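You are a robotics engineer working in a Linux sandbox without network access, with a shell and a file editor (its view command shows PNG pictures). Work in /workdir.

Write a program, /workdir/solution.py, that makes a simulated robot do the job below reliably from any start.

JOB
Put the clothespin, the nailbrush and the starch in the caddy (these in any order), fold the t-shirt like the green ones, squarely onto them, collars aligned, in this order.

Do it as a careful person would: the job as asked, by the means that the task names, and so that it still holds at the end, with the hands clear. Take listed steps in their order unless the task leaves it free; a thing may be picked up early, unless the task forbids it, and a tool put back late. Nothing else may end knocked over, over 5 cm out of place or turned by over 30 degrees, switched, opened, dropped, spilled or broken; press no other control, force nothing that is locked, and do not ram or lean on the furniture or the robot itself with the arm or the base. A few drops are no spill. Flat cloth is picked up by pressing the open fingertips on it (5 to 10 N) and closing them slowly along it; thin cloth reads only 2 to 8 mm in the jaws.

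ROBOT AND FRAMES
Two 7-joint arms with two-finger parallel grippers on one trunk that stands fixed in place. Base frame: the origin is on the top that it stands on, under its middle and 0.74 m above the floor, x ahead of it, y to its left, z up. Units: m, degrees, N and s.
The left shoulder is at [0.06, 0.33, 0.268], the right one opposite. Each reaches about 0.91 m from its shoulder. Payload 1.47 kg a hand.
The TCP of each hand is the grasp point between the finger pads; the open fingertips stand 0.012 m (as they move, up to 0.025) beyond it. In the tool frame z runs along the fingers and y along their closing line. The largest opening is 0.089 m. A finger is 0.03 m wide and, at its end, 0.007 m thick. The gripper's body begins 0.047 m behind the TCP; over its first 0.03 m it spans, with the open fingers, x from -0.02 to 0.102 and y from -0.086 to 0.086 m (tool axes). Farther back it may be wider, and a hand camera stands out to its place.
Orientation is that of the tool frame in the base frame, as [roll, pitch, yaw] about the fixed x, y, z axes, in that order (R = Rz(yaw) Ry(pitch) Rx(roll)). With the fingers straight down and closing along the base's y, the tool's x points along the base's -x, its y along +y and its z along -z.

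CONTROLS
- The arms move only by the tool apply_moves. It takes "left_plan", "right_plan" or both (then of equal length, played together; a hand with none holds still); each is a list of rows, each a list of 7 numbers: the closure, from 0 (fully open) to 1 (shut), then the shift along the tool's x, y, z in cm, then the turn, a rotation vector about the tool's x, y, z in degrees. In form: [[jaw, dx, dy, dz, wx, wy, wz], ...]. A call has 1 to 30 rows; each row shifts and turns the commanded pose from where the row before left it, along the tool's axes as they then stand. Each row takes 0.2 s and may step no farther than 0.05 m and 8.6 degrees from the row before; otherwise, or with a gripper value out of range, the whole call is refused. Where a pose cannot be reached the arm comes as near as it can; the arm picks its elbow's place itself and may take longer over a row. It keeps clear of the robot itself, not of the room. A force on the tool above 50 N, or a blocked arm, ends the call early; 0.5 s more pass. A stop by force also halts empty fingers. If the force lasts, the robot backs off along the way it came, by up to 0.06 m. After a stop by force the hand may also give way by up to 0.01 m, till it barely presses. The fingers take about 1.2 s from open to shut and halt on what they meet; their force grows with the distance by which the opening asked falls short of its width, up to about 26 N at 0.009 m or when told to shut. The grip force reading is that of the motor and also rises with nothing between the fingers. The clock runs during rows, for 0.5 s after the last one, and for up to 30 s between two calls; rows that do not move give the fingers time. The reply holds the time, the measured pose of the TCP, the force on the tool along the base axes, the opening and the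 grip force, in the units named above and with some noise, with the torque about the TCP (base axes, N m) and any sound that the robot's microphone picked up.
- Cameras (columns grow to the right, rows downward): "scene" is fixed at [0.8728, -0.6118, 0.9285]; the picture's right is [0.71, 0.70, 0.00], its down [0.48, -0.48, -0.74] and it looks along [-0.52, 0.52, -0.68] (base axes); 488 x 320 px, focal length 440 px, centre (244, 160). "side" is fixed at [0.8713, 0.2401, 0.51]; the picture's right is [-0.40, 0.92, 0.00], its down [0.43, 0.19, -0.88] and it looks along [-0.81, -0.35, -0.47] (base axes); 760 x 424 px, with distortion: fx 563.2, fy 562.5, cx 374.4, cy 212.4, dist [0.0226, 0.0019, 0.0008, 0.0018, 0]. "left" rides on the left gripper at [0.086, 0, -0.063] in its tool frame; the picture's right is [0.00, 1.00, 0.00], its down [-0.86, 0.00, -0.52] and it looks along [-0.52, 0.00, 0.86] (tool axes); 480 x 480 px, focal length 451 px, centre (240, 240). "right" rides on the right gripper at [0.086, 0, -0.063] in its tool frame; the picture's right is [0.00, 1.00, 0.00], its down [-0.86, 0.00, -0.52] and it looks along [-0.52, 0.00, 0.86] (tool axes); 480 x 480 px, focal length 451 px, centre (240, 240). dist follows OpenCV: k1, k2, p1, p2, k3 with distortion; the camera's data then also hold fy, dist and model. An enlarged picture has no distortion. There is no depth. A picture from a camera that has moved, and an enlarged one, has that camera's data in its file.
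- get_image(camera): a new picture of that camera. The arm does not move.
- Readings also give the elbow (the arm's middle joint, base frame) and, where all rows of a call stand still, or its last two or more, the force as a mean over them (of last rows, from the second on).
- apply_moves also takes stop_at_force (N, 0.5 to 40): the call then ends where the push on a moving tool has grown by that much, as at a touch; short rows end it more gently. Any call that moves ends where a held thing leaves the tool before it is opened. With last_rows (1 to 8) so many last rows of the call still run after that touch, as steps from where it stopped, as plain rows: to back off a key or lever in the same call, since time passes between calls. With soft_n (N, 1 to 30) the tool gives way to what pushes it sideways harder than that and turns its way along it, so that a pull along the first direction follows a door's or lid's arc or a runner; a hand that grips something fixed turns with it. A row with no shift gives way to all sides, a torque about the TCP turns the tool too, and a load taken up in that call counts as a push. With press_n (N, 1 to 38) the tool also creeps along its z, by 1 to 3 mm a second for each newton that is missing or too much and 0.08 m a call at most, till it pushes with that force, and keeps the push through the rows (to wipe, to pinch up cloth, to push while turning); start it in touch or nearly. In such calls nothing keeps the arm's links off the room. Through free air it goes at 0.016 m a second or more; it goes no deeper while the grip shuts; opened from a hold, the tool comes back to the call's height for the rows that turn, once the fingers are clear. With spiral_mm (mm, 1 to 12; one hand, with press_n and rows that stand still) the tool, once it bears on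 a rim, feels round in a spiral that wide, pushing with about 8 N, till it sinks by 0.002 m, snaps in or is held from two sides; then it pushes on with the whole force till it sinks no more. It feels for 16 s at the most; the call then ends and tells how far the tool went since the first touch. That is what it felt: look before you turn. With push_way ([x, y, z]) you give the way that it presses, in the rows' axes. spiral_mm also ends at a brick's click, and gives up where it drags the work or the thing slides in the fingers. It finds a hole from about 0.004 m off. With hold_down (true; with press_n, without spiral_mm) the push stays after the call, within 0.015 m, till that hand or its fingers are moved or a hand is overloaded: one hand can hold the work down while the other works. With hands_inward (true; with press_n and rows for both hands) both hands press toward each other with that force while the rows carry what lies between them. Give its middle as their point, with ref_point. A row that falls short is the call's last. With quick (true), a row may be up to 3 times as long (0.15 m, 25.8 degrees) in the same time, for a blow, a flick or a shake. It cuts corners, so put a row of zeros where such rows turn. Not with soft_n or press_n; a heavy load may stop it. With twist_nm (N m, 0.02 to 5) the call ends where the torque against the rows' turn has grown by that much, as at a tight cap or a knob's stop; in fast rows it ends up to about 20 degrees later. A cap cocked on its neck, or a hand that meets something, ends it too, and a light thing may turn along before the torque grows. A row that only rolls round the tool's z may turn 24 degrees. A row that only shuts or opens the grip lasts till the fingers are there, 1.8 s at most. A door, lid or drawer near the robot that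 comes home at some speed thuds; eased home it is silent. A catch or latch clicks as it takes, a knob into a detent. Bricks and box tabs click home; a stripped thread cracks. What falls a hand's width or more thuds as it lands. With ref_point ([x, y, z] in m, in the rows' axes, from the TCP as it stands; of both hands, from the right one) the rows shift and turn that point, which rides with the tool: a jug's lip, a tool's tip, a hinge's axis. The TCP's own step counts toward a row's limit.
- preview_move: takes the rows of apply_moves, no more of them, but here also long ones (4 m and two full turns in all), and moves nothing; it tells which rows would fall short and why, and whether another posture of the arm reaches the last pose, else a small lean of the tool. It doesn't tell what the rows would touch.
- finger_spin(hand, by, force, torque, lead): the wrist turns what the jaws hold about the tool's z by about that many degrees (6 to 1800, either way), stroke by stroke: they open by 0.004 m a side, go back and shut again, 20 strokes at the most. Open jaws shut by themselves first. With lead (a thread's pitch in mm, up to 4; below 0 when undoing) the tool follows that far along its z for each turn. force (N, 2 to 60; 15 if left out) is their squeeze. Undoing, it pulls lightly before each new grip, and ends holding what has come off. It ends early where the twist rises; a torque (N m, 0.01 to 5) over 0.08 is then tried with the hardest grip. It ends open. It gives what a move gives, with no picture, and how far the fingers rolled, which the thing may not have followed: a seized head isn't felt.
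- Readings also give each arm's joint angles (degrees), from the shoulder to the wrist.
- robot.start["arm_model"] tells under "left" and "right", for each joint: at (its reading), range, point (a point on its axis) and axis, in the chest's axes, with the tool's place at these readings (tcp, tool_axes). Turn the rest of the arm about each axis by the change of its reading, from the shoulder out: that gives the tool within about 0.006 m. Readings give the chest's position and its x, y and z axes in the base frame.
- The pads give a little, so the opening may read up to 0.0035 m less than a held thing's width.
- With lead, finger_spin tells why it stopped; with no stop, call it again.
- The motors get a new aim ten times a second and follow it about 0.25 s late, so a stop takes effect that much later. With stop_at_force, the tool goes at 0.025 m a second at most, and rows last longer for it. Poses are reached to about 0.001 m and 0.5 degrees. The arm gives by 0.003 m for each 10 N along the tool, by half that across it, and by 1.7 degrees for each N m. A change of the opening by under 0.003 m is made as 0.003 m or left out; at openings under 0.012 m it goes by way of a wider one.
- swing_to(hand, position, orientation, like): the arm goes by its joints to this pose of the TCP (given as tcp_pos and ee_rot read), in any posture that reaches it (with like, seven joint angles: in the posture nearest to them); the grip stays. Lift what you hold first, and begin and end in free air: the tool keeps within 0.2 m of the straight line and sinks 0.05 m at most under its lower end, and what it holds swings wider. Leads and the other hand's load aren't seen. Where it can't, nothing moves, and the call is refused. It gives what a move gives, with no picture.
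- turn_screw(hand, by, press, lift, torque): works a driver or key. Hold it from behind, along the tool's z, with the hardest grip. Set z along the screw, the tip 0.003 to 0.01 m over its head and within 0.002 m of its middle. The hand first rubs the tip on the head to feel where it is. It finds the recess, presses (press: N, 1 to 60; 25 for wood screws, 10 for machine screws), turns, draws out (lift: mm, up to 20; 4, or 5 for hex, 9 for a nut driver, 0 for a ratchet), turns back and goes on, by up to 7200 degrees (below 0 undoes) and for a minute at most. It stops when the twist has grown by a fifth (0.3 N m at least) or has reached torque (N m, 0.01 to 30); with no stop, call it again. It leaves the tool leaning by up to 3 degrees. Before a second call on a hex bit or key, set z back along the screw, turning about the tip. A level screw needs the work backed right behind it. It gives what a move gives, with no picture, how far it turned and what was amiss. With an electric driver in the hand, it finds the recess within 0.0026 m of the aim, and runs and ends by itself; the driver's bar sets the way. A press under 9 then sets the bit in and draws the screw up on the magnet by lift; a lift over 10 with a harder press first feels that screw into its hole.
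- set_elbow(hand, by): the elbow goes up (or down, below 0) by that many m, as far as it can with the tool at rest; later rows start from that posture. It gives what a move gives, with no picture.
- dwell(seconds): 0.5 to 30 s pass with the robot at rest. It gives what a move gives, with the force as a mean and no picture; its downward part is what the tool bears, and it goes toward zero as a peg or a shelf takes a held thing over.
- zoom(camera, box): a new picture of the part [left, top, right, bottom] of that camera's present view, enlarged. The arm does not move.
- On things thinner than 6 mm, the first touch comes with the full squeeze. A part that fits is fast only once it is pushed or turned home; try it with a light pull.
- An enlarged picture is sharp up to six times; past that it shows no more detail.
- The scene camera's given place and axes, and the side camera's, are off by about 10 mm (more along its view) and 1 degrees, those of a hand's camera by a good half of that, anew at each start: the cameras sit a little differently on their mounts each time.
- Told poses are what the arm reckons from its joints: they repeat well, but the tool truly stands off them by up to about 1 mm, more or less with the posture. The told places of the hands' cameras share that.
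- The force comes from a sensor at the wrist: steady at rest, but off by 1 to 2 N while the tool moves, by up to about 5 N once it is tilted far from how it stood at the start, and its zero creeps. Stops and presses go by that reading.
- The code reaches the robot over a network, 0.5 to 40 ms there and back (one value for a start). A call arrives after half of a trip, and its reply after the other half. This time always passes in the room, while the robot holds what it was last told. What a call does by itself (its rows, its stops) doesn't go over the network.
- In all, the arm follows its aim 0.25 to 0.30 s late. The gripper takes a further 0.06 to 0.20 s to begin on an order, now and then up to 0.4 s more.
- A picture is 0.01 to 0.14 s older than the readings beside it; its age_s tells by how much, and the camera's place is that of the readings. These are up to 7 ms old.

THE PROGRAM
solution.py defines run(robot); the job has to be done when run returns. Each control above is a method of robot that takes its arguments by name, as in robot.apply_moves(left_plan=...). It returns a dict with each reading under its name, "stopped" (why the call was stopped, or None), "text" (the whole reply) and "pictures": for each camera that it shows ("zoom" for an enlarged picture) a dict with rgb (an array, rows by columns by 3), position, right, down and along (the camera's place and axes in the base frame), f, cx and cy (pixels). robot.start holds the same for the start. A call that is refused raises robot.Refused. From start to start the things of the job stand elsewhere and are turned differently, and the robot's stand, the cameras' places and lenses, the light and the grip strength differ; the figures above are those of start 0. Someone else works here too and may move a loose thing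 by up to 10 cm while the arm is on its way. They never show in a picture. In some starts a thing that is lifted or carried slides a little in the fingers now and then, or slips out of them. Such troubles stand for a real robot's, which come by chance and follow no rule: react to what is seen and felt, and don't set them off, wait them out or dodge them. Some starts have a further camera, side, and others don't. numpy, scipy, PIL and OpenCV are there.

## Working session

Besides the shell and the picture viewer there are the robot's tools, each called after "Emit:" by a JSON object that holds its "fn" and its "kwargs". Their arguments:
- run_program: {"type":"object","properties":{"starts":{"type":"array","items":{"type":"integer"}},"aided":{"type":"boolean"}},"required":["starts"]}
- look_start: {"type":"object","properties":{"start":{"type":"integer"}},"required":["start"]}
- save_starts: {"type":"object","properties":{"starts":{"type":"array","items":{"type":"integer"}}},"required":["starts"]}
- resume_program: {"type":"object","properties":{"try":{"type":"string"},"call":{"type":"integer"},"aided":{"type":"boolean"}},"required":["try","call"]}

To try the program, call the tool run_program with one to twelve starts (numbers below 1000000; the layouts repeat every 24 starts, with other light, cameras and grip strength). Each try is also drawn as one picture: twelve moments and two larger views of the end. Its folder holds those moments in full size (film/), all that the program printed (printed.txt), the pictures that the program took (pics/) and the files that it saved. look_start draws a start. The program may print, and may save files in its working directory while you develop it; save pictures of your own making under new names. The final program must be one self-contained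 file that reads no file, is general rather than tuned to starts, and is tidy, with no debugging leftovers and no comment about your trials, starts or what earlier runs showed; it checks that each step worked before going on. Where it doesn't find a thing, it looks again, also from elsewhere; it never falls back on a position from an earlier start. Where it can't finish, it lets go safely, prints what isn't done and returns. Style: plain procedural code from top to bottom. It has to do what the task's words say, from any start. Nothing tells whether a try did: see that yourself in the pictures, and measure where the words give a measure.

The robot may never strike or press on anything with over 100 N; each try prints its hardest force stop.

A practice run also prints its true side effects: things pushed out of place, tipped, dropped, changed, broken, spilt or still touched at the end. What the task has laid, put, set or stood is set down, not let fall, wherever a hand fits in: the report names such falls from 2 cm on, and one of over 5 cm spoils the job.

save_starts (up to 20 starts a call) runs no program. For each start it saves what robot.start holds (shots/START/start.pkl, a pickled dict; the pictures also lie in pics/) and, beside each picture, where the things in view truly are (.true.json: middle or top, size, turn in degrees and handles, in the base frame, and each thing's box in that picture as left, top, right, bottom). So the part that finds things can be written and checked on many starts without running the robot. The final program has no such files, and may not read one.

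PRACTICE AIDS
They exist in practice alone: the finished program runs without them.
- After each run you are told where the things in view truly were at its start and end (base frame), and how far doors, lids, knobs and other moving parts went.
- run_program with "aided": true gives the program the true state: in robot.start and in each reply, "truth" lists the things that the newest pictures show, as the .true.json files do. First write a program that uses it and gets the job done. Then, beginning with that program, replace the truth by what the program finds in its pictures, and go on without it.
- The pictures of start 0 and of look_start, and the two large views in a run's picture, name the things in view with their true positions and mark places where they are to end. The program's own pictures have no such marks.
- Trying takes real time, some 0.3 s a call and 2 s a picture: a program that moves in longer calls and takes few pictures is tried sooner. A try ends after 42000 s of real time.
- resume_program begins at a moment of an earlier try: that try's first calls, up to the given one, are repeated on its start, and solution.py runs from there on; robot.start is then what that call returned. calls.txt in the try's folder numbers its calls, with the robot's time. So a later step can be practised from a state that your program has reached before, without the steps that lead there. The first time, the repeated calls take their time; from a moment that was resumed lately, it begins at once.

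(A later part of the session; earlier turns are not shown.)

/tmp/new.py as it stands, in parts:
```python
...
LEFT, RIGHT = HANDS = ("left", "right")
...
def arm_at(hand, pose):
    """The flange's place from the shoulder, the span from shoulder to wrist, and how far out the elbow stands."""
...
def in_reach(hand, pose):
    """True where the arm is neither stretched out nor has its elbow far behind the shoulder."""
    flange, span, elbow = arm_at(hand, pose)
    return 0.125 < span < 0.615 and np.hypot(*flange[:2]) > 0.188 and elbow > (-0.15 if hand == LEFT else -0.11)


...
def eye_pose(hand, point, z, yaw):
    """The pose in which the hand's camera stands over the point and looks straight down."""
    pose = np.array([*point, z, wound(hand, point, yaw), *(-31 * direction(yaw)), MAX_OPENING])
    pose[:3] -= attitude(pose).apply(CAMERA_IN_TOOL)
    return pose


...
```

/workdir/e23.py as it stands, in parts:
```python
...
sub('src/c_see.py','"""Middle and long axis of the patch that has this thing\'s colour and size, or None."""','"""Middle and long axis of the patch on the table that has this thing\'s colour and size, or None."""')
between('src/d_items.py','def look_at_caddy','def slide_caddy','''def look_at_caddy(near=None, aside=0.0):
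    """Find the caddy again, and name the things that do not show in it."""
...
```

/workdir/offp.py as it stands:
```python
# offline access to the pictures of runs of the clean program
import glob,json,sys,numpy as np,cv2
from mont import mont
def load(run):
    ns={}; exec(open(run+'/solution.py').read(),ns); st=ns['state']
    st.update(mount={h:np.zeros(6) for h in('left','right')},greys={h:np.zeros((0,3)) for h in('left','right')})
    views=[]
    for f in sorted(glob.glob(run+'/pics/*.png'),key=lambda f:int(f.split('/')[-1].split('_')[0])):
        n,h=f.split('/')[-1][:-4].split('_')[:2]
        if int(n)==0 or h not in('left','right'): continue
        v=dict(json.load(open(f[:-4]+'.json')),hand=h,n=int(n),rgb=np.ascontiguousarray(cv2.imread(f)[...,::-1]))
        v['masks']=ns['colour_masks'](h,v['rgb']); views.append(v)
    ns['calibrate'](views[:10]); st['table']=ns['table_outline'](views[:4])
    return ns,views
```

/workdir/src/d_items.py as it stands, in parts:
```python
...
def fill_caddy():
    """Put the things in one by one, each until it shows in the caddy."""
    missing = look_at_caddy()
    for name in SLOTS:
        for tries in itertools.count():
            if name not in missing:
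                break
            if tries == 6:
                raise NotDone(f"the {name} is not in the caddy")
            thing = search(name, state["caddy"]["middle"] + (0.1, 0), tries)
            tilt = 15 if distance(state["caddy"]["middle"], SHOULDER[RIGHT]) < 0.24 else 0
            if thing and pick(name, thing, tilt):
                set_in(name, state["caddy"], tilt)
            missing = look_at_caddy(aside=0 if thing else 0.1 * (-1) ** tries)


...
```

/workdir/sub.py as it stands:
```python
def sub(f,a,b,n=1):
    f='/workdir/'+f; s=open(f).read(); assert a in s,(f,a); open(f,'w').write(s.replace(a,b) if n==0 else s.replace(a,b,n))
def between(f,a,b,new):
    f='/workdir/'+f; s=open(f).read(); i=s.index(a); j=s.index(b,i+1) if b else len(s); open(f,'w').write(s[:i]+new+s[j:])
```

View /workdir/view/a.png

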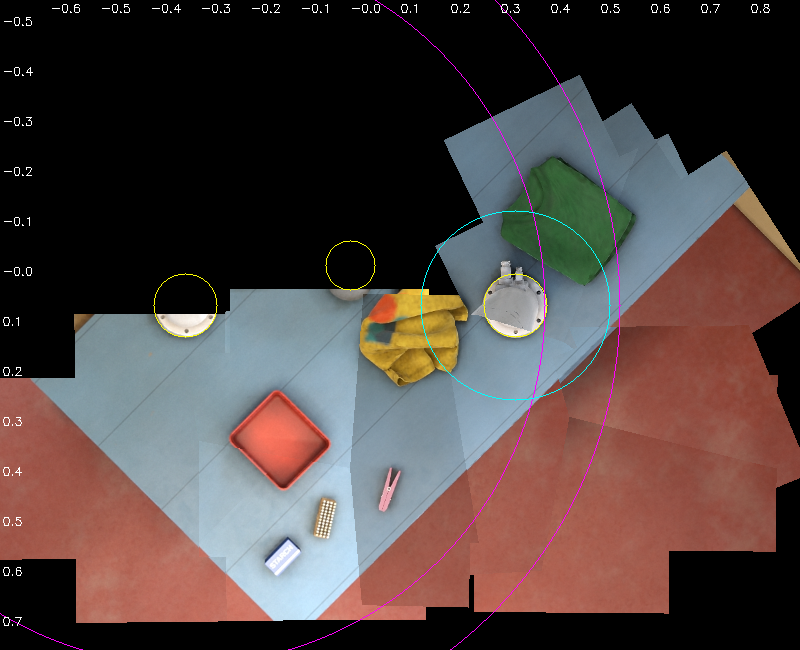

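```bash
cd /workdir && cat > t26.py <<'EOF'
import numpy as np,pickle
g={}; exec(open('/tmp/new.py').read(),g); globals().update(g)
for x in(.33,.4,.47,.54):
    print(x,[(round(float(y),2),bool(in_reach(RIGHT,eye_pose(RIGHT,np.array([x,y]),.58,270))),round(float(arm_at(RIGHT,eye_pose(RIGHT,np.array([x,y]),.58,270))[1]),2),round(float(arm_at(RIGHT,eye_pose(RIGHT,np.array([x,y]),.58,270))[2]),2)) for y in np.arange(-.7,.21,.1)])
L=pickle.load(open('layouts.pkl','rb'))
print(type(L), list(L.items())[0] if isinstance(L,dict) else L[0])
EOF
python3 t26.py; cat b.sh; cat m13.py; cat src/dev.py
```

```text
0.33 [(-0.7, False, 0.7, 0.23), (-0.6, False, 0.64, 0.16), (-0.5, True, 0.58, 0.06), (-0.4, True, 0.52, -0.02), (-0.3, True, 0.48, -0.07), (-0.2, True, 0.46, -0.11), (-0.1, False, 0.45, -0.11), (-0.0, True, 0.47, -0.08), (0.1, True, 0.5, -0.03), (0.2, True, 0.55, 0.05)]
0.4 [(-0.7, False, 0.73, 0.23), (-0.6, False, 0.66, 0.22), (-0.5, True, 0.6, 0.11), (-0.4, True, 0.55, 0.03), (-0.3, True, 0.52, -0.02), (-0.2, True, 0.49, -0.05), (-0.1, True, 0.49, -0.05), (-0.0, True, 0.5, -0.03), (0.1, True, 0.53, 0.02), (0.2, True, 0.58, 0.1)]
0.47 [(-0.7, False, 0.76, 0.24), (-0.6, False, 0.69, 0.23), (-0.5, False, 0.64, 0.17), (-0.4, True, 0.59, 0.09), (-0.3, True, 0.56, 0.04), (-0.2, True, 0.54, 0.01), (-0.1, True, 0.53, 0.01), (-0.0, True, 0.55, 0.04), (0.1, True, 0.58, 0.08), (0.2, False, 0.62, 0.16)]
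0.54 [(-0.7, False, 0.79, 0.25), (-0.6, False, 0.73, 0.24), (-0.5, False, 0.68, 0.23), (-0.4, False, 0.63, 0.17), (-0.3, True, 0.6, 0.11), (-0.2, True, 0.58, 0.09), (-0.1, True, 0.58, 0.09), (-0.0, True, 0.59, 0.11), (0.1, False, 0.62, 0.16), (0.2, False, 0.66, 0.24)]
<class 'dict'> (0, {'clothespin': {'name': 'clothespin', 'centre': [0.404, 0.022, 0.008], 'size': [0.085, 0.022, 0.016], 'yaw': 105.0, 'tilt': 0, 'foot_top_z': [0.0, 0.016], 'box': [0, 32, 105, 89]}, 'line caddy': {'name': 'line caddy', 'top': [0.185, -0.185, 0.004], 'size': [0.129, 0.144], 'yaw': 90.0}, 'nailbrush': {'name': 'nailbrush', 'centre': [0.392, -0.254, 0.012], 'size': [0.078, 0.03, 0.024], 'yaw': -92.0, 'tilt': 0, 'foot_top_z': [0.0, 0.024]}, 'starch': {'name': 'starch', 'centre': [0.319, -0.129, 0.013], 'size': [0.066, 0.036, 0.026], 'yaw': -165.0, 'tilt': 0, 'foot_top_z': [0.0, 0.026]}, 'yellow t-shirt': {'name': 'yellow t-shirt', 'centre': [0.254, 0.124, 0.024], 'corners': [[0.171, 0.206, 0.002], [0.228, 0.004, 0.027], [0.33, 0.019, 0.012], [0.292, 0.223, 0.011]], 'top_z': 0.068, 'own_corners': [[0.257, 0.093, 0.001], [0.272, 0.113, 0.001], [0.239, 0.176, 0.001], [0.332, 0.096, 0.007]], 'lies_open': 0.23, 'neck': [0.194, 0.133, 0.01], 'box': [150, 0, 197, 13]}, 'caddy': {'name': 'caddy', 'centre': [0.185, -0.185, 0.021], 'size': [0.135, 0.15, 0.042], 'yaw': 90.0, 'tilt': 0, 'foot_top_z': [0.0, 0.042]}, 'folded green t-shirt': {'name': 'folded green t-shirt', 'centre': [0.167, 0.512, 0.031], 'size': [0.189, 0.229, 0.021], 'yaw': 95.0, 'tilt': 0, 'foot_top_z': [0.021, 0.042]}})
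#!/bin/bash
cd /workdir; ./build.sh solution.py a_head.py b_move.py c_see.py e_shapes.py d_items.py f_cloth.py g_pile.py dev.py "$@"; python3 -c "import ast;ast.parse(open('/workdir/solution.py').read())"
import sys; sys.path.insert(0,'/workdir')
from mock1 import *
PL=pickle.load(open('/workdir/places.pkl','rb'))
def hook(s):
    m=s.m; tag=m.state['tag']; W=m.state.get('work')
    def put(P,z=0.005): s.scene['yellow']=(np.array(P),z)
    s.T=[dict(name='yellow t-shirt',centre=[0,0,0],own_corners=[],neck=[0,0,0],lies_open=0,top_z=0)]
    if tag in('room','back') and 'work' in m.state and s.__dict__.get('slid')!=tag:
        s.slid=tag; s.scene['caddy']=(s.scene['caddy'][0]+s.shift*(1 if tag=='room' else -1),.042)
        for k in('starch','nailbrush','clothespin'): s.scene.pop(k,None)
    if tag=='ends0': put(m.placed(W,[(0.2,-0.1),(0.29,-0.1),(0.3,0.0),(0.26,0.07),(0.22,0.02)]))
    if tag=='o1': put(m.placed(W,[(0.03,-0.14),(0.03,0.14),(0.2,0.17),(0.335,0.155),(0.325,-0.155),(0.2,-0.17)]))
    if tag in('o2',): put(m.placed(W+[0.005,0,2],m.FLAT))
    tp=lambda P,lo:np.c_[P[:,0],np.clip(P[:,1],-lo*np.interp(P[:,0],[0,.24],[.066,.089]),np.interp(P[:,0],[0,.24],[.066,.089]))]; F=m.evenly(m.FLAT,.004)
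    if tag=='side1': put(m.placed(W+[0.005,0,2],tp(F,9)))
    if tag=='side2': put(m.placed(W+[0.005,0,2],tp(F,1)))
    if tag=='cross': put(m.placed(W+[0.005,0,2],np.clip(m.FLAT,(0.205,-.092),(1,.092))))
    if tag=='undo':
        s.u=s.__dict__.get('u',0)+1
        if s.u>1: put(m.placed(W,[(0.2,-0.1),(0.29,-0.1),(0.3,0.0),(0.26,0.07),(0.18,0.06)]))
    if tag in('lay','home','back'): put(s.scene['pile'][0],0.05); s.scene['sun']=(s.scene['pile'][0].mean(0)+.028*np.array([m.direction(a) for a in range(0,360,20)]),.07)
Robot.set_elbow=lambda s,hand,by:dict(s.r,pictures={})
def swing(s,hand,position,orientation,like):
    s.r[hand+'_joint angles']=like; s.r[hand+'_tcp_pos']=position; s.r[hand+'_ee_rot']=orientation
    if abs(like[6])>170: s.warn('swingJ7',hand,(round(like[6]),np.round(position,2)))
    return s.apply_moves(**{hand+'_plan':[[1-s.m.state['opening'][hand]/0.089,0,0,0,0,0,0]]})
Robot.swing_to=swing
for k in map(int,sys.argv[1:]):
    m,r=load(k); r.n=k; r.hook=hook; m.calibrate=lambda v:0; P=PL[k%24]; m.MOCK=1
    m.table_outline=lambda v:np.array(P['table'],float); r.edge=P['table'][:,0].max()
    r.scene['pile']=(m.placed(P['pf'],m.FOLDED),.036)
    m.find_hem=lambda v,o:None if m.state['tag']=='o0' else tuple(m.placed(m.state['work'],[(0.325,-0.155),(0.335,0.155)]))
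    m.fill_caddy=lambda:None; m.shows_print=lambda v:m.state['tag'] in('lay','back')
    pr=m.plan_room
    def room():
        f,r.shift=pr(); return f,r.shift
    m.plan_room=room
    bp=m.next_push
    def push(*a):
        kd,p,sh=bp(*a); r.scene['pile']=(r.scene['pile'][0]+sh,.036); return kd,p,sh
    m.next_push=push
    print(k,flush=True); m.run(r); sys.stdout.flush(); os.system("grep -A12 Traceback log.txt | grep -v '^  \\[\\|swung' | tail -8; grep -E 'NOTDONE|^room|^fault|^corner' log.txt | cut -c1-60 | tr '\n' '|'; echo")
import os, pickle, time, traceback
def log(*a):
    with open('log.txt','a') as f: print(*a,file=f)
def startno(): return int(os.getcwd().split('start')[-1].split('_')[0])
def truth(name='yellow t-shirt'):
    return state.setdefault('truth',{}).get(name)
def keep_truth(r):
    for t in r.get('truth') or []: state.setdefault('truth',{})[t['name']]=t
    g=[(t['centre'],t['yaw']) for t in r.get('truth') or [] if 'green' in t['name']]
    if g: state['greens']=g
def report(r,hs,n):
    t=time.time(); dt=t-state.get('clock',t); state['clock']=t
    log(f"  [{state.get('tag','')}] rows {n} t {r['time_s']} real {dt:.0f}",*[f"{h[0]} {tips_now(h).round(3).tolist()} {pose_now(h)[3:6].round().astype(int).tolist()} F{r[h+'_ft_force']} o{r[h+'_opening']} g{r[h+'_gripper_force']} e{r[h+'_elbow'][0]:.2f}" for h in hs],r['stopped'] or '',*[l[:260] for l in r['text'].split('\n') if 'short' in l or 'sound' in l.lower()])
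def save(r,name):
    state['n']=state.get('n',0)+1
    pickle.dump(dict(r,state={k:v for k,v in state['readings'].items() if k not in('pictures','truth','arm_model')},mount=state['mount']),open(f"{state['n']:02d}_{state.get('tag','')}_{name}.pkl",'wb'))
class Spy:
    def __init__(s,r): s.r=r
    def __getattr__(s,k): return getattr(s.r,k)
    def get_image(s,camera):
        r=s.r.get_image(camera=camera); keep_truth(r); save(r,camera); return r
def _told(s,*a): Exception.__init__(s,*a); log("NOTDONE",*a) if "does not reach" not in a[0] or state.get("tag") not in ("dock","home","room","undo") else 0
NotDone.__init__=_told
def watch(c,half,name=''):
    for cam in ('scene','side'):
        p=state['robot'].start['pictures'].get(cam)
        if p is None: continue
        d=np.array(c)-p['position']; z=d@p['along']; u=d@p['right']/z*p['f']+p['cx']; v=d@p['down']/z*p['f']+p['cy']; k=half/z*p['f']
        H,W=p['rgb'].shape[:2]; box=[int(max(0,u-k)),int(max(0,v-k)),int(min(W,u+k)),int(min(H,v+k))]
        if box[2]-box[0]>20 and box[3]-box[1]>20:
            try: r=state['robot'].zoom(camera=cam,box=box); keep_truth(r); save(r,name+cam)
            except state['robot'].Refused as e: log('refused',e)
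def tag(t): state['tag']=t
V = {}
```

```bash
cd /workdir && python3 - <<'EOF'
from sub import *
import pickle,numpy as np
sub('src/d_items.py','aside=0 if thing else 0.1 * (-1) ** tries)','aside=0 if thing else 0.06 + 0.015 * tries)')
L=pickle.load(open('layouts.pkl','rb'))
print([np.round(v['caddy']['centre'][:2],2).tolist() for k,v in sorted(L.items()) if 'caddy' in v])
EOF
./b.sh h_run.py x018.py; timeout 500 python3 m13.py 0 9 2>&1 | tail -12; ./strip.py; diff final_022.py solution.py | grep -c '^[<>]'; sed -n 736,792p solution.py; cat m8.py | head -40
```

```text
[[0.18, -0.18], [0.18, -0.18], [0.24, -0.14], [0.18, -0.48], [0.24, -0.14], [0.24, -0.14], [0.24, -0.14], [0.24, -0.14], [0.24, -0.14], [0.24, -0.34], [0.24, -0.14], [0.34, -0.23], [0.24, -0.24], [0.24, -0.14], [0.24, -0.14], [0.35, -0.13], [0.18, -0.18], [0.29, -0.12], [0.27, -0.18], [0.33, -0.14]]
0
room [0.08  0.    0.069] [ 0.038 -0.181]|corner [0.015 0.052]|corner [ 0.016 -0.053]|fault None|
9
  WARN side1 arms fore hand (np.float64(0.026), ([0.41, -0.09, 0.15], [0.17, -0.04, 0.15]))
room [ 0.095 -0.033 -0.041] [-0.012 -0.059]|corner [0.015 0.052]|corner [ 0.016 -0.052]|fault None|
undefined set()
unused set()
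1465 lines; longer than 120: []
31
    move({RIGHT: hover(RIGHT, pose_now(RIGHT), 0.1)})
    return state["opening"][RIGHT] < wide and holds(name)


def set_in(name, caddy, tilt):
    """Lower the held thing into the caddy until it stands, and let go."""
    point, yaw = slot_in(caddy, name)
    shut = state["opening"][RIGHT]
    floor = 0.004 + (0.003 if SLOTS[name][1] < 0.05 else 0.0)
    for shift in ((0, 0), (0.01, 0), (-0.01, 0), (0, 0.01), (0, -0.01), None):
        aim = caddy["middle"] if shift is None else point + shift[0] * direction(yaw) + shift[1] * direction(yaw + 90)
        low = grip_pose(name, aim, yaw, floor - 0.001, shut, tilt)
        if tips_now(RIGHT)[2] > 0.08:
            move({RIGHT: hover(RIGHT, low, 0.1)})
        move({RIGHT: changed(low, 0.052)})
        if not holds(name):
            return
        move({RIGHT: low}, stop_at_force=5)
        if pose_now(RIGHT)[2] < low[2] + 0.013 or shift is None:
            break
        move({RIGHT: changed(pose_now(RIGHT), 0.02)})
    here = changed(pose_now(RIGHT), opening=opening_of(RIGHT) + 0.008)
    move({RIGHT: here}, {RIGHT: here}, {RIGHT: changed(here, 0.045)}, {RIGHT: hover(RIGHT, here, 0.1)})


def look_at_caddy(near=None, aside=0.0):
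    """Find the caddy again, and name the things that do not show in it."""
    near = state["caddy"]["middle"] if near is None else near
    for point in (near, *LOOKOUTS):
        view = look_from((max(point[0], 0.33), point[1] + aside))
        caddy = find_thing(view, "caddy", near=near)
        if caddy:
            state["caddy"] = caddy
            inside = {name: sum(area_of(patch) for patch in outlines(view, view["masks"][name], 0.025, 0.008)
                                if depth_in(footprint(caddy, "caddy"), patch.mean(0)) > 0.008) for name in SLOTS}
            return [name for name in SLOTS if inside[name] < 0.15 * SIZE[name][0] * SIZE[name][1]]
    raise NotDone("the caddy is not to be seen")


def fill_caddy():
    """Put the things in one by one, each until it shows in the caddy."""
    missing = look_at_caddy()
    for name in SLOTS:
        for tries in itertools.count():
            if name not in missing:
                break
            if tries == 6:
                raise NotDone(f"the {name} is not in the caddy")
            thing = search(name, state["caddy"]["middle"] + (0.1, 0), tries)
            tilt = 15 if distance(state["caddy"]["middle"], SHOULDER[RIGHT]) < 0.24 else 0
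            if thing and pick(name, thing, tilt):
                set_in(name, state["caddy"], tilt)
            missing = look_at_caddy(aside=0 if thing else 0.06 + 0.015 * tries)


def slide_caddy(target):
    """Take the caddy by the rim of a wall and slide it over the table to the target."""
import sys; sys.path.insert(0,'/workdir')
from mock1 import *
PL=pickle.load(open('/workdir/places.pkl','rb'))
def hook(s):
    m=s.m; tag=m.state['tag']; W=m.state.get('work')
    def put(P): s.scene['yellow']=(np.array(P),0.005)
    s.T=[dict(name='yellow t-shirt',centre=[0,0,0],own_corners=[],neck=[0,0,0],lies_open=0,top_z=0)]
    if tag=='items':
        c=s.scene['caddy'][0].mean(0)
        if s.r['right_opening']<0.021: pass
    if tag in('room','back') and 'work' in m.state and s.__dict__.get('slid')!=tag:
        s.slid=tag; s.scene['caddy']=(s.scene['caddy'][0]+s.shift*(1 if tag=='room' else -1),.042)
        for k in('starch','nailbrush','clothespin'): s.scene.pop(k,None)
    if tag=='ends0': put(m.placed(W,[(0.2,-0.1),(0.29,-0.1),(0.3,0.0),(0.26,0.07),(0.22,0.02)]))
    if tag=='o1': put(m.placed(W,[(0.03,-0.14),(0.03,0.14),(0.2,0.17),(0.335,0.155),(0.325,-0.155),(0.2,-0.17)]))
    if tag in('o2',): put(m.placed(W+[0.005,0,2],m.FLAT))
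    if tag=='side1': put(m.placed(W+[0.005,0,2],np.minimum(m.FLAT,(1,.094))))
    if tag=='side2': put(m.placed(W+[0.005,0,2],np.clip(m.FLAT,(-1,-.094),(1,.094))))
    if tag=='cross': put(m.placed(W+[0.005,0,2],np.clip(m.FLAT,(0.2,-.094),(1,.094))))
    if tag in('end','drag'): put(m.placed(m.state['pile']['frame'],m.FOLDED+(0,m.V.get('off',0)))); s.scene['yellow']=(s.scene['yellow'][0],0.05)
def set_elbow(s,hand,by): return dict(s.r,pictures={})
Robot.set_elbow=set_elbow
for k in map(int,sys.argv[1:]):
    m,r=load(k); r.n=k; r.hook=hook; m.calibrate=lambda v:0; P=PL[k%24]
    m.table_outline=lambda v:np.array(P['table'],float); r.edge=P['table'][:,0].max()
    r.scene['pile']=(m.placed(P['pf'],m.FOLDED),.036)
    m.find_hem=lambda v,o:tuple(m.placed(m.state['work'],[(0.325,-0.155),(0.335,0.155)]))
    pr=m.plan_room
    def room():
        f,r.shift=pr(); return f,r.shift
    m.plan_room=room
    th=m.two_hand
    def two(o,f):
        off=th(o,f); m.V['off']=off or 0; return off
    m.two_hand=two
    print(k,flush=True); m.run(r); sys.stdout.flush(); os.system("grep -A22 Traceback log.txt | tail -8; grep -E 'NOTDONE|offset' log.txt")
```

```bash
cd /workdir && cp solution.py final_025.py && rm -rf src_025 && cp -r src src_025 && df -h /workdir | tail -1
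```

```text
/dev/vda        252G  7.3G   74G   9% /
```

Emit:
{"fn": "run_program", "kwargs": {"starts": [859,864,865,866,867,868,869,870,871,872,873,874], "aided": false}}

```text
start 859: the program ran to its end; ended at 98 s after 85 calls; force stops 0; side effects: none; picture: runs/025_start859/film.png
truly, at the start (base frame, m): clothespin middle [0.428, 0.079, 0.008], turned 162.0 degrees; line caddy top [0.332, -0.141, 0.004], turned 135.0 degrees; nailbrush middle [0.485, -0.053, 0.012], turned 167.0 degrees; starch middle [0.559, -0.137, 0.013], turned 135.0 degrees; yellow t-shirt middle [0.098, 0.135, 0.024], its own corners (two of the hem, then the upper outer ends) [[0.119, 0.112, 0.001], [0.118, 0.138, 0.001], [0.053, 0.166, 0.001], [0.176, 0.161, 0.007]], the middle of its top edge [0.045, 0.104, 0.01], 24% lying open; caddy middle [0.332, -0.141, 0.021], turned 135.0 degrees
truly, at the end (base frame, m): clothespin middle [0.297, -0.135, 0.012], turned -134.0 degrees; line caddy top [0.332, -0.141, 0.004], turned 135.0 degrees; nailbrush middle [0.332, -0.177, 0.016], turned -135.0 degrees; starch middle [0.367, -0.105, 0.017], turned 135.0 degrees; yellow t-shirt middle [0.098, 0.135, 0.024], its own corners (two of the hem, then the upper outer ends) [[0.119, 0.112, 0.001], [0.118, 0.138, 0.001], [0.053, 0.166, 0.001], [0.176, 0.161, 0.007]], the middle of its top edge [0.045, 0.104, 0.01], 24% lying open; caddy middle [0.332, -0.141, 0.021], turned 135.0 degrees
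Not done: the t-shirt does not lie neatly on the pile in its place, since there is no way to push the pile.

start 864: the program ran to its end; ended at 438 s after 248 calls; force stops 0; side effects: none; picture: runs/025_start864/film.png
truly, at the start (base frame, m): clothespin middle [0.404, 0.022, 0.008], turned 105.0 degrees; line caddy top [0.185, -0.185, 0.004], turned 90.0 degrees; nailbrush middle [0.392, -0.254, 0.012], turned -92.0 degrees; starch middle [0.319, -0.129, 0.013], turned -165.0 degrees; yellow t-shirt middle [0.254, 0.124, 0.024], its own corners (two of the hem, then the upper outer ends) [[0.257, 0.093, 0.001], [0.272, 0.113, 0.001], [0.239, 0.176, 0.001], [0.332, 0.096, 0.007]], the middle of its top edge [0.194, 0.133, 0.01], 23% lying open; caddy middle [0.185, -0.185, 0.021], turned 90.0 degrees
truly, at the end (base frame, m): clothespin middle [0.168, -0.175, 0.012], turned 11.0 degrees; line caddy top [0.187, -0.187, 0.004], turned 91.0 degrees; nailbrush middle [0.166, -0.214, 0.016], turned 170.0 degrees; starch middle [0.238, -0.185, 0.017], turned 86.0 degrees; yellow t-shirt middle [0.185, 0.512, 0.057], its own corners (two of the hem, then the upper outer ends) [[0.133, 0.469, 0.062], [0.114, 0.533, 0.047], [0.128, 0.49, 0.063], [0.158, 0.551, 0.06]], the middle of its top edge [0.062, 0.512, 0.043], 28% lying open; folded green t-shirt middle [0.176, 0.507, 0.031], turned 94.0 degrees; folded green t-shirt middle [0.167, 0.51, 0.01], turned 92.0 degrees; caddy middle [0.187, -0.187, 0.021], turned 91.0 degrees

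start 865: the program ran to its end; ended at 433 s after 263 calls; force stops 0; side effects: none; picture: runs/025_start865/film.png
truly, at the start (base frame, m): clothespin middle [0.399, -0.199, 0.008], turned -176.0 degrees; line caddy top [0.185, -0.185, 0.004], turned 90.0 degrees; nailbrush middle [0.442, -0.08, 0.012], turned 102.0 degrees; starch middle [0.312, -0.312, 0.013], turned -137.0 degrees; yellow t-shirt middle [0.202, 0.162, 0.024], its own corners (two of the hem, then the upper outer ends) [[0.219, 0.136, 0.001], [0.223, 0.161, 0.001], [0.164, 0.201, 0.001], [0.283, 0.174, 0.007]], the middle of its top edge [0.145, 0.142, 0.01], 23% lying open; caddy middle [0.185, -0.185, 0.021], turned 90.0 degrees
truly, at the end (base frame, m): clothespin middle [0.158, -0.162, 0.012], turned -170.0 degrees; line caddy top [0.186, -0.188, 0.004], turned 90.0 degrees; nailbrush middle [0.154, -0.207, 0.016], turned -6.0 degrees; starch middle [0.226, -0.189, 0.017], turned -83.0 degrees; yellow t-shirt middle [0.34, 0.455, 0.058], its own corners (two of the hem, then the upper outer ends) [[0.259, 0.399, 0.045], [0.284, 0.498, 0.049], [0.287, 0.45, 0.058], [0.304, 0.511, 0.052]], the middle of its top edge [0.22, 0.495, 0.043], 30% lying open; folded green t-shirt middle [0.332, 0.454, 0.031], turned 80.0 degrees; folded green t-shirt middle [0.329, 0.462, 0.01], turned 78.0 degrees; caddy middle [0.186, -0.188, 0.021], turned 90.0 degrees

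start 866: the program ran to its end; ended at 427 s after 246 calls; force stops 0; side effects: none; picture: runs/025_start866/film.png
truly, at the start (base frame, m): clothespin middle [0.465, -0.269, 0.008], turned 5.0 degrees; line caddy top [0.235, -0.135, 0.004], turned 90.0 degrees; nailbrush middle [0.478, -0.022, 0.012], turned 92.0 degrees; starch middle [0.392, -0.141, 0.013], turned 116.0 degrees; yellow t-shirt middle [0.313, 0.217, 0.024], its own corners (two of the hem, then the upper outer ends) [[0.332, 0.193, 0.001], [0.334, 0.218, 0.001], [0.273, 0.254, 0.001], [0.394, 0.235, 0.007]], the middle of its top edge [0.258, 0.194, 0.01], 24% lying open; caddy middle [0.235, -0.135, 0.021], turned 90.0 degrees
truly, at the end (base frame, m): clothespin middle [0.213, -0.104, 0.012], turned -3.0 degrees; line caddy top [0.234, -0.135, 0.004], turned 90.0 degrees; nailbrush middle [0.205, -0.159, 0.016], turned -2.0 degrees; starch middle [0.284, -0.135, 0.017], turned 90.0 degrees; yellow t-shirt middle [0.224, 0.604, 0.054], its own corners (two of the hem, then the upper outer ends) [[0.125, 0.529, 0.042], [0.167, 0.661, 0.048], [0.15, 0.588, 0.059], [0.187, 0.639, 0.056]], the middle of its top edge [0.109, 0.648, 0.043], 31% lying open; folded green t-shirt middle [0.214, 0.609, 0.031], turned 72.0 degrees; folded green t-shirt middle [0.208, 0.612, 0.01], turned 71.0 degrees; caddy middle [0.234, -0.135, 0.021], turned 90.0 degrees

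start 867: the program ran to its end; ended at 455 s after 245 calls; force stops 0; side effects: none; picture: runs/025_start867/film.png
truly, at the start (base frame, m): clothespin middle [0.441, -0.429, 0.008], turned 93.0 degrees; line caddy top [0.185, -0.485, 0.004], turned 90.0 degrees; nailbrush middle [0.33, -0.431, 0.012], turned -137.0 degrees; starch middle [0.333, -0.557, 0.013], turned -63.0 degrees; yellow t-shirt middle [0.23, -0.16, 0.024], its own corners (two of the hem, then the upper outer ends) [[0.245, -0.187, 0.001], [0.251, -0.163, 0.001], [0.195, -0.119, 0.001], [0.313, -0.155, 0.007]], the middle of its top edge [0.172, -0.176, 0.01], 23% lying open; caddy middle [0.185, -0.485, 0.021], turned 90.0 degrees
truly, at the end (base frame, m): clothespin middle [0.163, -0.457, 0.012], turned 180.0 degrees; line caddy top [0.185, -0.485, 0.004], turned 90.0 degrees; nailbrush middle [0.16, -0.512, 0.016], turned -180.0 degrees; starch middle [0.231, -0.486, 0.017], turned -90.0 degrees; yellow t-shirt middle [0.311, 0.255, 0.057], its own corners (two of the hem, then the upper outer ends) [[0.262, 0.188, 0.047], [0.239, 0.254, 0.05], [0.291, 0.209, 0.065], [0.249, 0.231, 0.049]], the middle of its top edge [0.187, 0.209, 0.038], 28% lying open; folded green t-shirt middle [0.298, 0.256, 0.031], turned 108.0 degrees; caddy middle [0.185, -0.485, 0.021], turned 90.0 degrees; folded green t-shirt middle [0.29, 0.258, 0.01], turned 108.0 degrees

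start 868: the program ran to its end; ended at 431 s after 250 calls; force stops 0; side effects: none; picture: runs/025_start868/film.png
truly, at the start (base frame, m): clothespin middle [0.4, -0.13, 0.008], turned -121.0 degrees; line caddy top [0.235, -0.135, 0.004], turned 90.0 degrees; nailbrush middle [0.44, -0.25, 0.012], turned -106.0 degrees; starch middle [0.39, -0.031, 0.013], turned -115.0 degrees; yellow t-shirt middle [0.259, 0.208, 0.024], its own corners (two of the hem, then the upper outer ends) [[0.276, 0.183, 0.001], [0.279, 0.208, 0.001], [0.22, 0.246, 0.001], [0.34, 0.221, 0.007]], the middle of its top edge [0.202, 0.186, 0.01], 24% lying open; caddy middle [0.235, -0.135, 0.021], turned 90.0 degrees
truly, at the end (base frame, m): clothespin middle [0.207, -0.102, 0.012], turned 177.0 degrees; line caddy top [0.235, -0.133, 0.004], turned 90.0 degrees; nailbrush middle [0.203, -0.157, 0.016], turned 178.0 degrees; starch middle [0.282, -0.133, 0.017], turned -90.0 degrees; yellow t-shirt middle [0.202, 0.521, 0.056], its own corners (two of the hem, then the upper outer ends) [[0.103, 0.493, 0.045], [0.159, 0.595, 0.067], [0.136, 0.496, 0.064], [0.184, 0.553, 0.053]], the middle of its top edge [0.095, 0.55, 0.045], 28% lying open; folded green t-shirt middle [0.193, 0.52, 0.031], turned 79.0 degrees; folded green t-shirt middle [0.188, 0.532, 0.01], turned 79.0 degrees; caddy middle [0.235, -0.133, 0.021], turned 90.0 degrees

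start 869: the program ran to its end; ended at 418 s after 251 calls; force stops 0; side effects: none; picture: runs/025_start869/film.png
truly, at the start (base frame, m): clothespin middle [0.44, -0.058, 0.008], turned -59.0 degrees; line caddy top [0.235, -0.135, 0.004], turned 90.0 degrees; nailbrush middle [0.336, -0.015, 0.012], turned -26.0 degrees; starch middle [0.377, -0.246, 0.013], turned -27.0 degrees; yellow t-shirt middle [0.275, 0.15, 0.024], its own corners (two of the hem, then the upper outer ends) [[0.285, 0.121, 0.001], [0.295, 0.144, 0.001], [0.248, 0.197, 0.001], [0.357, 0.14, 0.007]], the middle of its top edge [0.215, 0.145, 0.01], 24% lying open; caddy middle [0.235, -0.135, 0.021], turned 90.0 degrees
truly, at the end (base frame, m): clothespin middle [0.213, -0.104, 0.012], turned -180.0 degrees; line caddy top [0.235, -0.134, 0.004], turned 90.0 degrees; nailbrush middle [0.208, -0.158, 0.016], turned 0.0 degrees; starch middle [0.284, -0.133, 0.017], turned -89.0 degrees; yellow t-shirt middle [0.214, 0.556, 0.057], its own corners (two of the hem, then the upper outer ends) [[0.166, 0.483, 0.046], [0.136, 0.559, 0.049], [0.153, 0.507, 0.064], [0.153, 0.556, 0.055]], the middle of its top edge [0.106, 0.501, 0.043], 28% lying open; folded green t-shirt middle [0.206, 0.555, 0.031], turned 112.0 degrees; folded green t-shirt middle [0.2, 0.556, 0.01], turned 109.0 degrees; caddy middle [0.235, -0.134, 0.021], turned 90.0 degrees

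start 870: the program ran to its end; ended at 1174 s after 620 calls; force stops 0; side effects: none; picture: runs/025_start870/film.png
truly, at the start (base frame, m): clothespin middle [0.387, -0.182, 0.008], turned 94.0 degrees; line caddy top [0.235, -0.135, 0.004], turned 90.0 degrees; nailbrush middle [0.391, -0.005, 0.012], turned -176.0 degrees; starch middle [0.449, -0.141, 0.013], turned 99.0 degrees; yellow t-shirt middle [0.341, 0.253, 0.024], its own corners (two of the hem, then the upper outer ends) [[0.353, 0.224, 0.001], [0.361, 0.248, 0.001], [0.31, 0.298, 0.001], [0.424, 0.25, 0.007]], the middle of its top edge [0.281, 0.243, 0.01], 23% lying open; caddy middle [0.235, -0.135, 0.021], turned 90.0 degrees
truly, at the end (base frame, m): clothespin middle [0.21, -0.104, 0.012], turned 0.0 degrees; line caddy top [0.234, -0.133, 0.004], turned 90.0 degrees; nailbrush middle [0.207, -0.159, 0.016], turned -180.0 degrees; starch middle [0.281, -0.132, 0.017], turned 91.0 degrees; yellow t-shirt middle [0.248, 0.63, 0.057], its own corners (two of the hem, then the upper outer ends) [[0.186, 0.615, 0.057], [0.174, 0.694, 0.046], [0.185, 0.624, 0.067], [0.181, 0.641, 0.054]], the middle of its top edge [0.12, 0.639, 0.04], 28% lying open; folded green t-shirt middle [0.238, 0.631, 0.031], turned 89.0 degrees; folded green t-shirt middle [0.23, 0.638, 0.01], turned 88.0 degrees; caddy middle [0.234, -0.133, 0.021], turned 90.0 degrees

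start 871: the program ran to its end; ended at 368 s after 225 calls; force stops 0; side effects: none; picture: runs/025_start871/film.png
truly, at the start (base frame, m): clothespin middle [0.487, -0.154, 0.008], turned 93.0 degrees; line caddy top [0.235, -0.135, 0.004], turned 90.0 degrees; nailbrush middle [0.415, -0.208, 0.012], turned -69.0 degrees; starch middle [0.428, -0.038, 0.013], turned -42.0 degrees; yellow t-shirt middle [0.306, 0.255, 0.024], its own corners (two of the hem, then the upper outer ends) [[0.311, 0.225, 0.001], [0.325, 0.246, 0.001], [0.287, 0.306, 0.001], [0.386, 0.233, 0.007]], the middle of its top edge [0.246, 0.26, 0.01], 23% lying open; caddy middle [0.235, -0.135, 0.021], turned 90.0 degrees; folded green t-shirt middle [0.353, 0.503, 0.031], turned 85.0 degrees; folded green t-shirt middle [0.356, 0.517, 0.01], turned 82.0 degrees
truly, at the end (base frame, m): clothespin middle [0.213, -0.108, 0.012], turned 1.0 degrees; line caddy top [0.235, -0.134, 0.004], turned 90.0 degrees; nailbrush middle [0.207, -0.161, 0.016], turned 0.0 degrees; starch middle [0.282, -0.136, 0.017], turned -90.0 degrees; yellow t-shirt middle [0.378, 0.492, 0.057], its own corners (two of the hem, then the upper outer ends) [[0.291, 0.465, 0.051], [0.309, 0.538, 0.045], [0.312, 0.477, 0.069], [0.341, 0.521, 0.063]], the middle of its top edge [0.27, 0.504, 0.047], 27% lying open; folded green t-shirt middle [0.369, 0.495, 0.031], turned 82.0 degrees; folded green t-shirt middle [0.371, 0.507, 0.01], turned 80.0 degrees; caddy middle [0.235, -0.134, 0.021], turned 90.0 degrees

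start 872: the program ran to its end; ended at 377 s after 228 calls; force stops 0; side effects: none; picture: runs/025_start872/film.png
truly, at the start (base frame, m): clothespin middle [0.405, 0.009, 0.008], turned -89.0 degrees; line caddy top [0.235, -0.135, 0.004], turned 90.0 degrees; nailbrush middle [0.285, 0.038, 0.012], turned 10.0 degrees; starch middle [0.365, -0.175, 0.013], turned -92.0 degrees; yellow t-shirt middle [0.264, 0.195, 0.024], its own corners (two of the hem, then the upper outer ends) [[0.277, 0.168, 0.001], [0.284, 0.192, 0.001], [0.231, 0.238, 0.001], [0.346, 0.196, 0.007]], the middle of its top edge [0.205, 0.182, 0.01], 23% lying open; caddy middle [0.235, -0.135, 0.021], turned 90.0 degrees
truly, at the end (base frame, m): clothespin middle [0.206, -0.104, 0.012], turned 179.0 degrees; line caddy top [0.234, -0.133, 0.004], turned 90.0 degrees; nailbrush middle [0.204, -0.157, 0.016], turned -1.0 degrees; starch middle [0.283, -0.134, 0.017], turned -90.0 degrees; yellow t-shirt middle [0.294, 0.61, 0.056], its own corners (two of the hem, then the upper outer ends) [[0.233, 0.555, 0.045], [0.218, 0.612, 0.055], [0.264, 0.571, 0.065], [0.245, 0.624, 0.056]], the middle of its top edge [0.182, 0.575, 0.043], 28% lying open; folded green t-shirt middle [0.285, 0.607, 0.031], turned 108.0 degrees; caddy middle [0.234, -0.133, 0.021], turned 90.0 degrees

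start 873: the program ran to its end; ended at 861 s after 487 calls; force stops 0; side effects: none; picture: runs/025_start873/film.png
truly, at the start (base frame, m): clothespin middle [0.41, -0.327, 0.008], turned -116.0 degrees; line caddy top [0.235, -0.335, 0.004], turned 90.0 degrees; nailbrush middle [0.375, -0.222, 0.012], turned -82.0 degrees; starch middle [0.324, -0.458, 0.013], turned 91.0 degrees; yellow t-shirt middle [0.299, -0.031, 0.024], its own corners (two of the hem, then the upper outer ends) [[0.294, -0.061, 0.001], [0.314, -0.045, 0.001], [0.297, 0.024, 0.001], [0.367, -0.077, 0.007]], the middle of its top edge [0.243, -0.007, 0.01], 23% lying open; caddy middle [0.235, -0.335, 0.021], turned 90.0 degrees
truly, at the end (base frame, m): clothespin middle [0.214, -0.306, 0.012], turned -180.0 degrees; line caddy top [0.235, -0.335, 0.004], turned 90.0 degrees; nailbrush middle [0.209, -0.36, 0.016], turned -180.0 degrees; starch middle [0.283, -0.335, 0.017], turned 90.0 degrees; yellow t-shirt middle [0.312, 0.338, 0.058], its own corners (two of the hem, then the upper outer ends) [[0.228, 0.335, 0.043], [0.257, 0.397, 0.054], [0.251, 0.345, 0.062], [0.23, 0.297, 0.062]], the middle of its top edge [0.207, 0.382, 0.044], 27% lying open; folded green t-shirt middle [0.3, 0.344, 0.031], turned 71.0 degrees; folded green t-shirt middle [0.3, 0.352, 0.01], turned 68.0 degrees; caddy middle [0.235, -0.335, 0.021], turned 90.0 degrees

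start 874: the program ran to its end; ended at 373 s after 230 calls; force stops 0; side effects: none; picture: runs/025_start874/film.png
truly, at the start (base frame, m): clothespin middle [0.463, -0.081, 0.008], turned -114.0 degrees; line caddy top [0.235, -0.135, 0.004], turned 90.0 degrees; nailbrush middle [0.389, 0.045, 0.012], turned 85.0 degrees; starch middle [0.382, -0.246, 0.013], turned -49.0 degrees; yellow t-shirt middle [0.303, 0.274, 0.024], its own corners (two of the hem, then the upper outer ends) [[0.318, 0.247, 0.001], [0.324, 0.271, 0.001], [0.268, 0.315, 0.001], [0.386, 0.279, 0.007]], the middle of its top edge [0.245, 0.258, 0.01], 23% lying open; caddy middle [0.235, -0.135, 0.021], turned 90.0 degrees
truly, at the end (base frame, m): clothespin middle [0.211, -0.107, 0.012], turned 180.0 degrees; line caddy top [0.235, -0.135, 0.004], turned 90.0 degrees; nailbrush middle [0.207, -0.162, 0.016], turned 1.0 degrees; starch middle [0.283, -0.136, 0.017], turned -90.0 degrees; yellow t-shirt middle [0.356, 0.547, 0.056], its own corners (two of the hem, then the upper outer ends) [[0.29, 0.483, 0.05], [0.286, 0.571, 0.044], [0.303, 0.513, 0.061], [0.297, 0.569, 0.055]], the middle of its top edge [0.235, 0.512, 0.043], 30% lying open; folded green t-shirt middle [0.343, 0.549, 0.031], turned 103.0 degrees; folded green t-shirt middle [0.341, 0.547, 0.01], turned 101.0 degrees; caddy middle [0.235, -0.135, 0.021], turned 90.0 degrees
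```

```bash
cd /workdir && for d in runs/025_start*; do k=keep/$(basename $d); mkdir -p $k; cp -r $d/pics $d/film $d/film.png $d/calls.txt $k/ 2>/dev/null; cp final_025.py $k/solution.py; done; sync; cat tfin.py; python3 tfin.py 'keep/025_start8[67]*'
```

```text
# tfin.py glob : last views of the pile (at the dock after the lay, and at home), with measures
from offp import *
ims=[];N=[];W=300
def plan(ns,v,fr,S=W/.3,z=.058):
    X,Y=np.meshgrid(np.arange(W),np.arange(W)); loc=np.column_stack([(.26-Y.ravel()/S),(.15-X.ravel()/S)]); P=np.column_stack([ns['placed'](fr,loc),np.full(len(loc),z)])
    pl,ax=ns['camera'](v); r=(P-pl)@ax; px=np.float32(r[:,:2]/r[:,2:]*v['f']+(v['cx']-.5,v['cy']-.5)).reshape(W,W,2)
    im=cv2.remap(np.ascontiguousarray(v['rgb'][...,::-1]),px,None,cv2.INTER_CUBIC)
    return im,lambda l:np.int32(np.column_stack([(.15-l[:,1])*S,(.26-l[:,0])*S]))
for run in sorted(glob.glob(sys.argv[1])):
    ns,views=load(run); st=ns['state']; g=ns
    L=[v for v in views[10:] if v['hand']=='left' and abs(v['position'][2]-.5)<.02]; rows=[]; pile=None
    for v in L:
        c=np.array(v['position'][:2]); so=g['shirt_outline'](v,.058,.045); cov=so is not None and g['depth_in'](so,c)>0.02
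        if not cov:
            p=g['find_thing'](v,'pile',.035)
            if p:
                if pile is None: st['pile']=dict(p,frame=g['folded_frame'](p['outline']))
                else: ns['look_down']=lambda *a:v; g['follow_pile'](c,False)
                pile=1; fresh=True
            continue
        if pile is None: continue
        ns['look_down']=lambda *a:v
        if not fresh: g['follow_pile'](c,True)
        fr=st['pile']['frame']; f=g['fault_on_pile'](); loc=g['in_frame'](fr,g['evenly'](so,.002)); F=g['FOLDED']
        b=np.array([F.min(0)-loc.min(0),loc.max(0)-F.max(0)])-(.005,.002); bs=loc[np.abs(loc[:,0]-.1)<.085,1]
        so_=max(s.max()-np.median(s) for s in(bs[bs>0],-bs[bs<0])); fill=g['area_of'](so)/np.prod(np.ptp(loc,axis=0))
        im,P=plan(ns,v,fr); cv2.polylines(im,[P(F)],True,(0,255,0),1)
        rows.append((fresh,im,f"{run[-3:]}/{v['n']} {'dock' if fresh else 'home'}",f"edges {np.abs(b).max():.3f} size {b.sum(0).round(3)} out {so_:.3f} fill {fill:.2f} {f}")); fresh=False
    for k,(fresh,im,n,t) in enumerate(rows):
        if fresh or k==len(rows)-1: ims.append(im); N.append(n); print(n,t)
mont(ims,'view/a.png',6,None,N)
864/254 dock edges 0.010 size [ 0.008 -0.006] out 0.007 fill 0.89 None
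864/276 home edges 0.003 size [ 0.006 -0.006] out 0.006 fill 0.90 None
865/270 dock edges 0.012 size [0.012 0.014] out 0.010 fill 0.84 None
865/291 home edges 0.006 size [0.011 0.011] out 0.010 fill 0.85 None
866/251 dock edges 0.018 size [0.004 0.023] out 0.014 fill 0.87 None
866/273 home edges 0.007 size [0.005 0.015] out 0.009 fill 0.90 None
867/261 dock edges 0.010 size [ 0.009 -0.006] out 0.010 fill 0.87 None
867/283 home edges 0.005 size [ 0.009 -0.009] out 0.006 fill 0.88 None
868/255 dock edges 0.008 size [0.005 0.004] out 0.006 fill 0.87 None
868/277 home edges 0.002 size [0.002 0.004] out 0.006 fill 0.89 None
869/256 dock edges 0.011 size [0.011 0.004] out 0.010 fill 0.85 None
869/278 home edges 0.005 size [0.009 0.003] out 0.006 fill 0.87 None
870/646 dock edges 0.009 size [ 0.01  -0.005] out 0.007 fill 0.87 None
870/667 home edges 0.005 size [ 0.01  -0.006] out 0.006 fill 0.88 None
871/240 dock edges 0.005 size [ 0.005 -0.004] out 0.006 fill 0.87 None
871/251 home edges 0.003 size [ 0.005 -0.004] out 0.007 fill 0.86 None
872/242 dock edges 0.005 size [-0.001  0.008] out 0.008 fill 0.88 None
872/253 home edges 0.005 size [-0.     0.008] out 0.008 fill 0.88 NoneTraceback (most recent call last):
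  File "/workdir/tfin.py", line 26, in <module>
    so_=max(s.max()-np.median(s) for s in(bs[bs>0],-bs[bs<0])); fill=g['area_of'](so)/np.prod(np.ptp(loc,axis=0))
  File "/workdir/tfin.py", line 26, in <genexpr>
    so_=max(s.max()-np.median(s) for s in(bs[bs>0],-bs[bs<0])); fill=g['area_of'](so)/np.prod(np.ptp(loc,axis=0))
            ~~~~~^^
    return umr_maximum(a, axis, None, out, keepdims, initial, where)
ValueError: zero-size array to reduction operation maximum which has no identity
```

```bash
cd /workdir && python3 - <<'EOF'
from sub import *
sub('tfin.py',"so_=max(s.max()-np.median(s) for s in(bs[bs>0],-bs[bs<0]))","so_=max([s.max()-np.median(s) for s in(bs[bs>0],-bs[bs<0]) if len(s)],default=9)")
EOF
python3 tfin.py 'keep/025_start8[67]*' | tail -8
```

```text
871/251 home edges 0.003 size [ 0.005 -0.004] out 0.007 fill 0.86 None
872/242 dock edges 0.005 size [-0.001  0.008] out 0.008 fill 0.88 None
872/253 home edges 0.005 size [-0.     0.008] out 0.008 fill 0.88 None
873/397 dock edges 0.354 size [-0.011  0.107] out 9.000 fill 0.49 the t-shirt's front does not show on the pile
873/516 dock edges 0.007 size [-0.004  0.009] out 0.007 fill 0.86 None
873/527 home edges 0.004 size [-0.004  0.009] out 0.007 fill 0.87 None
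874/245 dock edges 0.014 size [0.019 0.009] out 0.006 fill 0.88 None
874/256 home edges 0.009 size [0.017 0.008] out 0.008 fill 0.89 None
```

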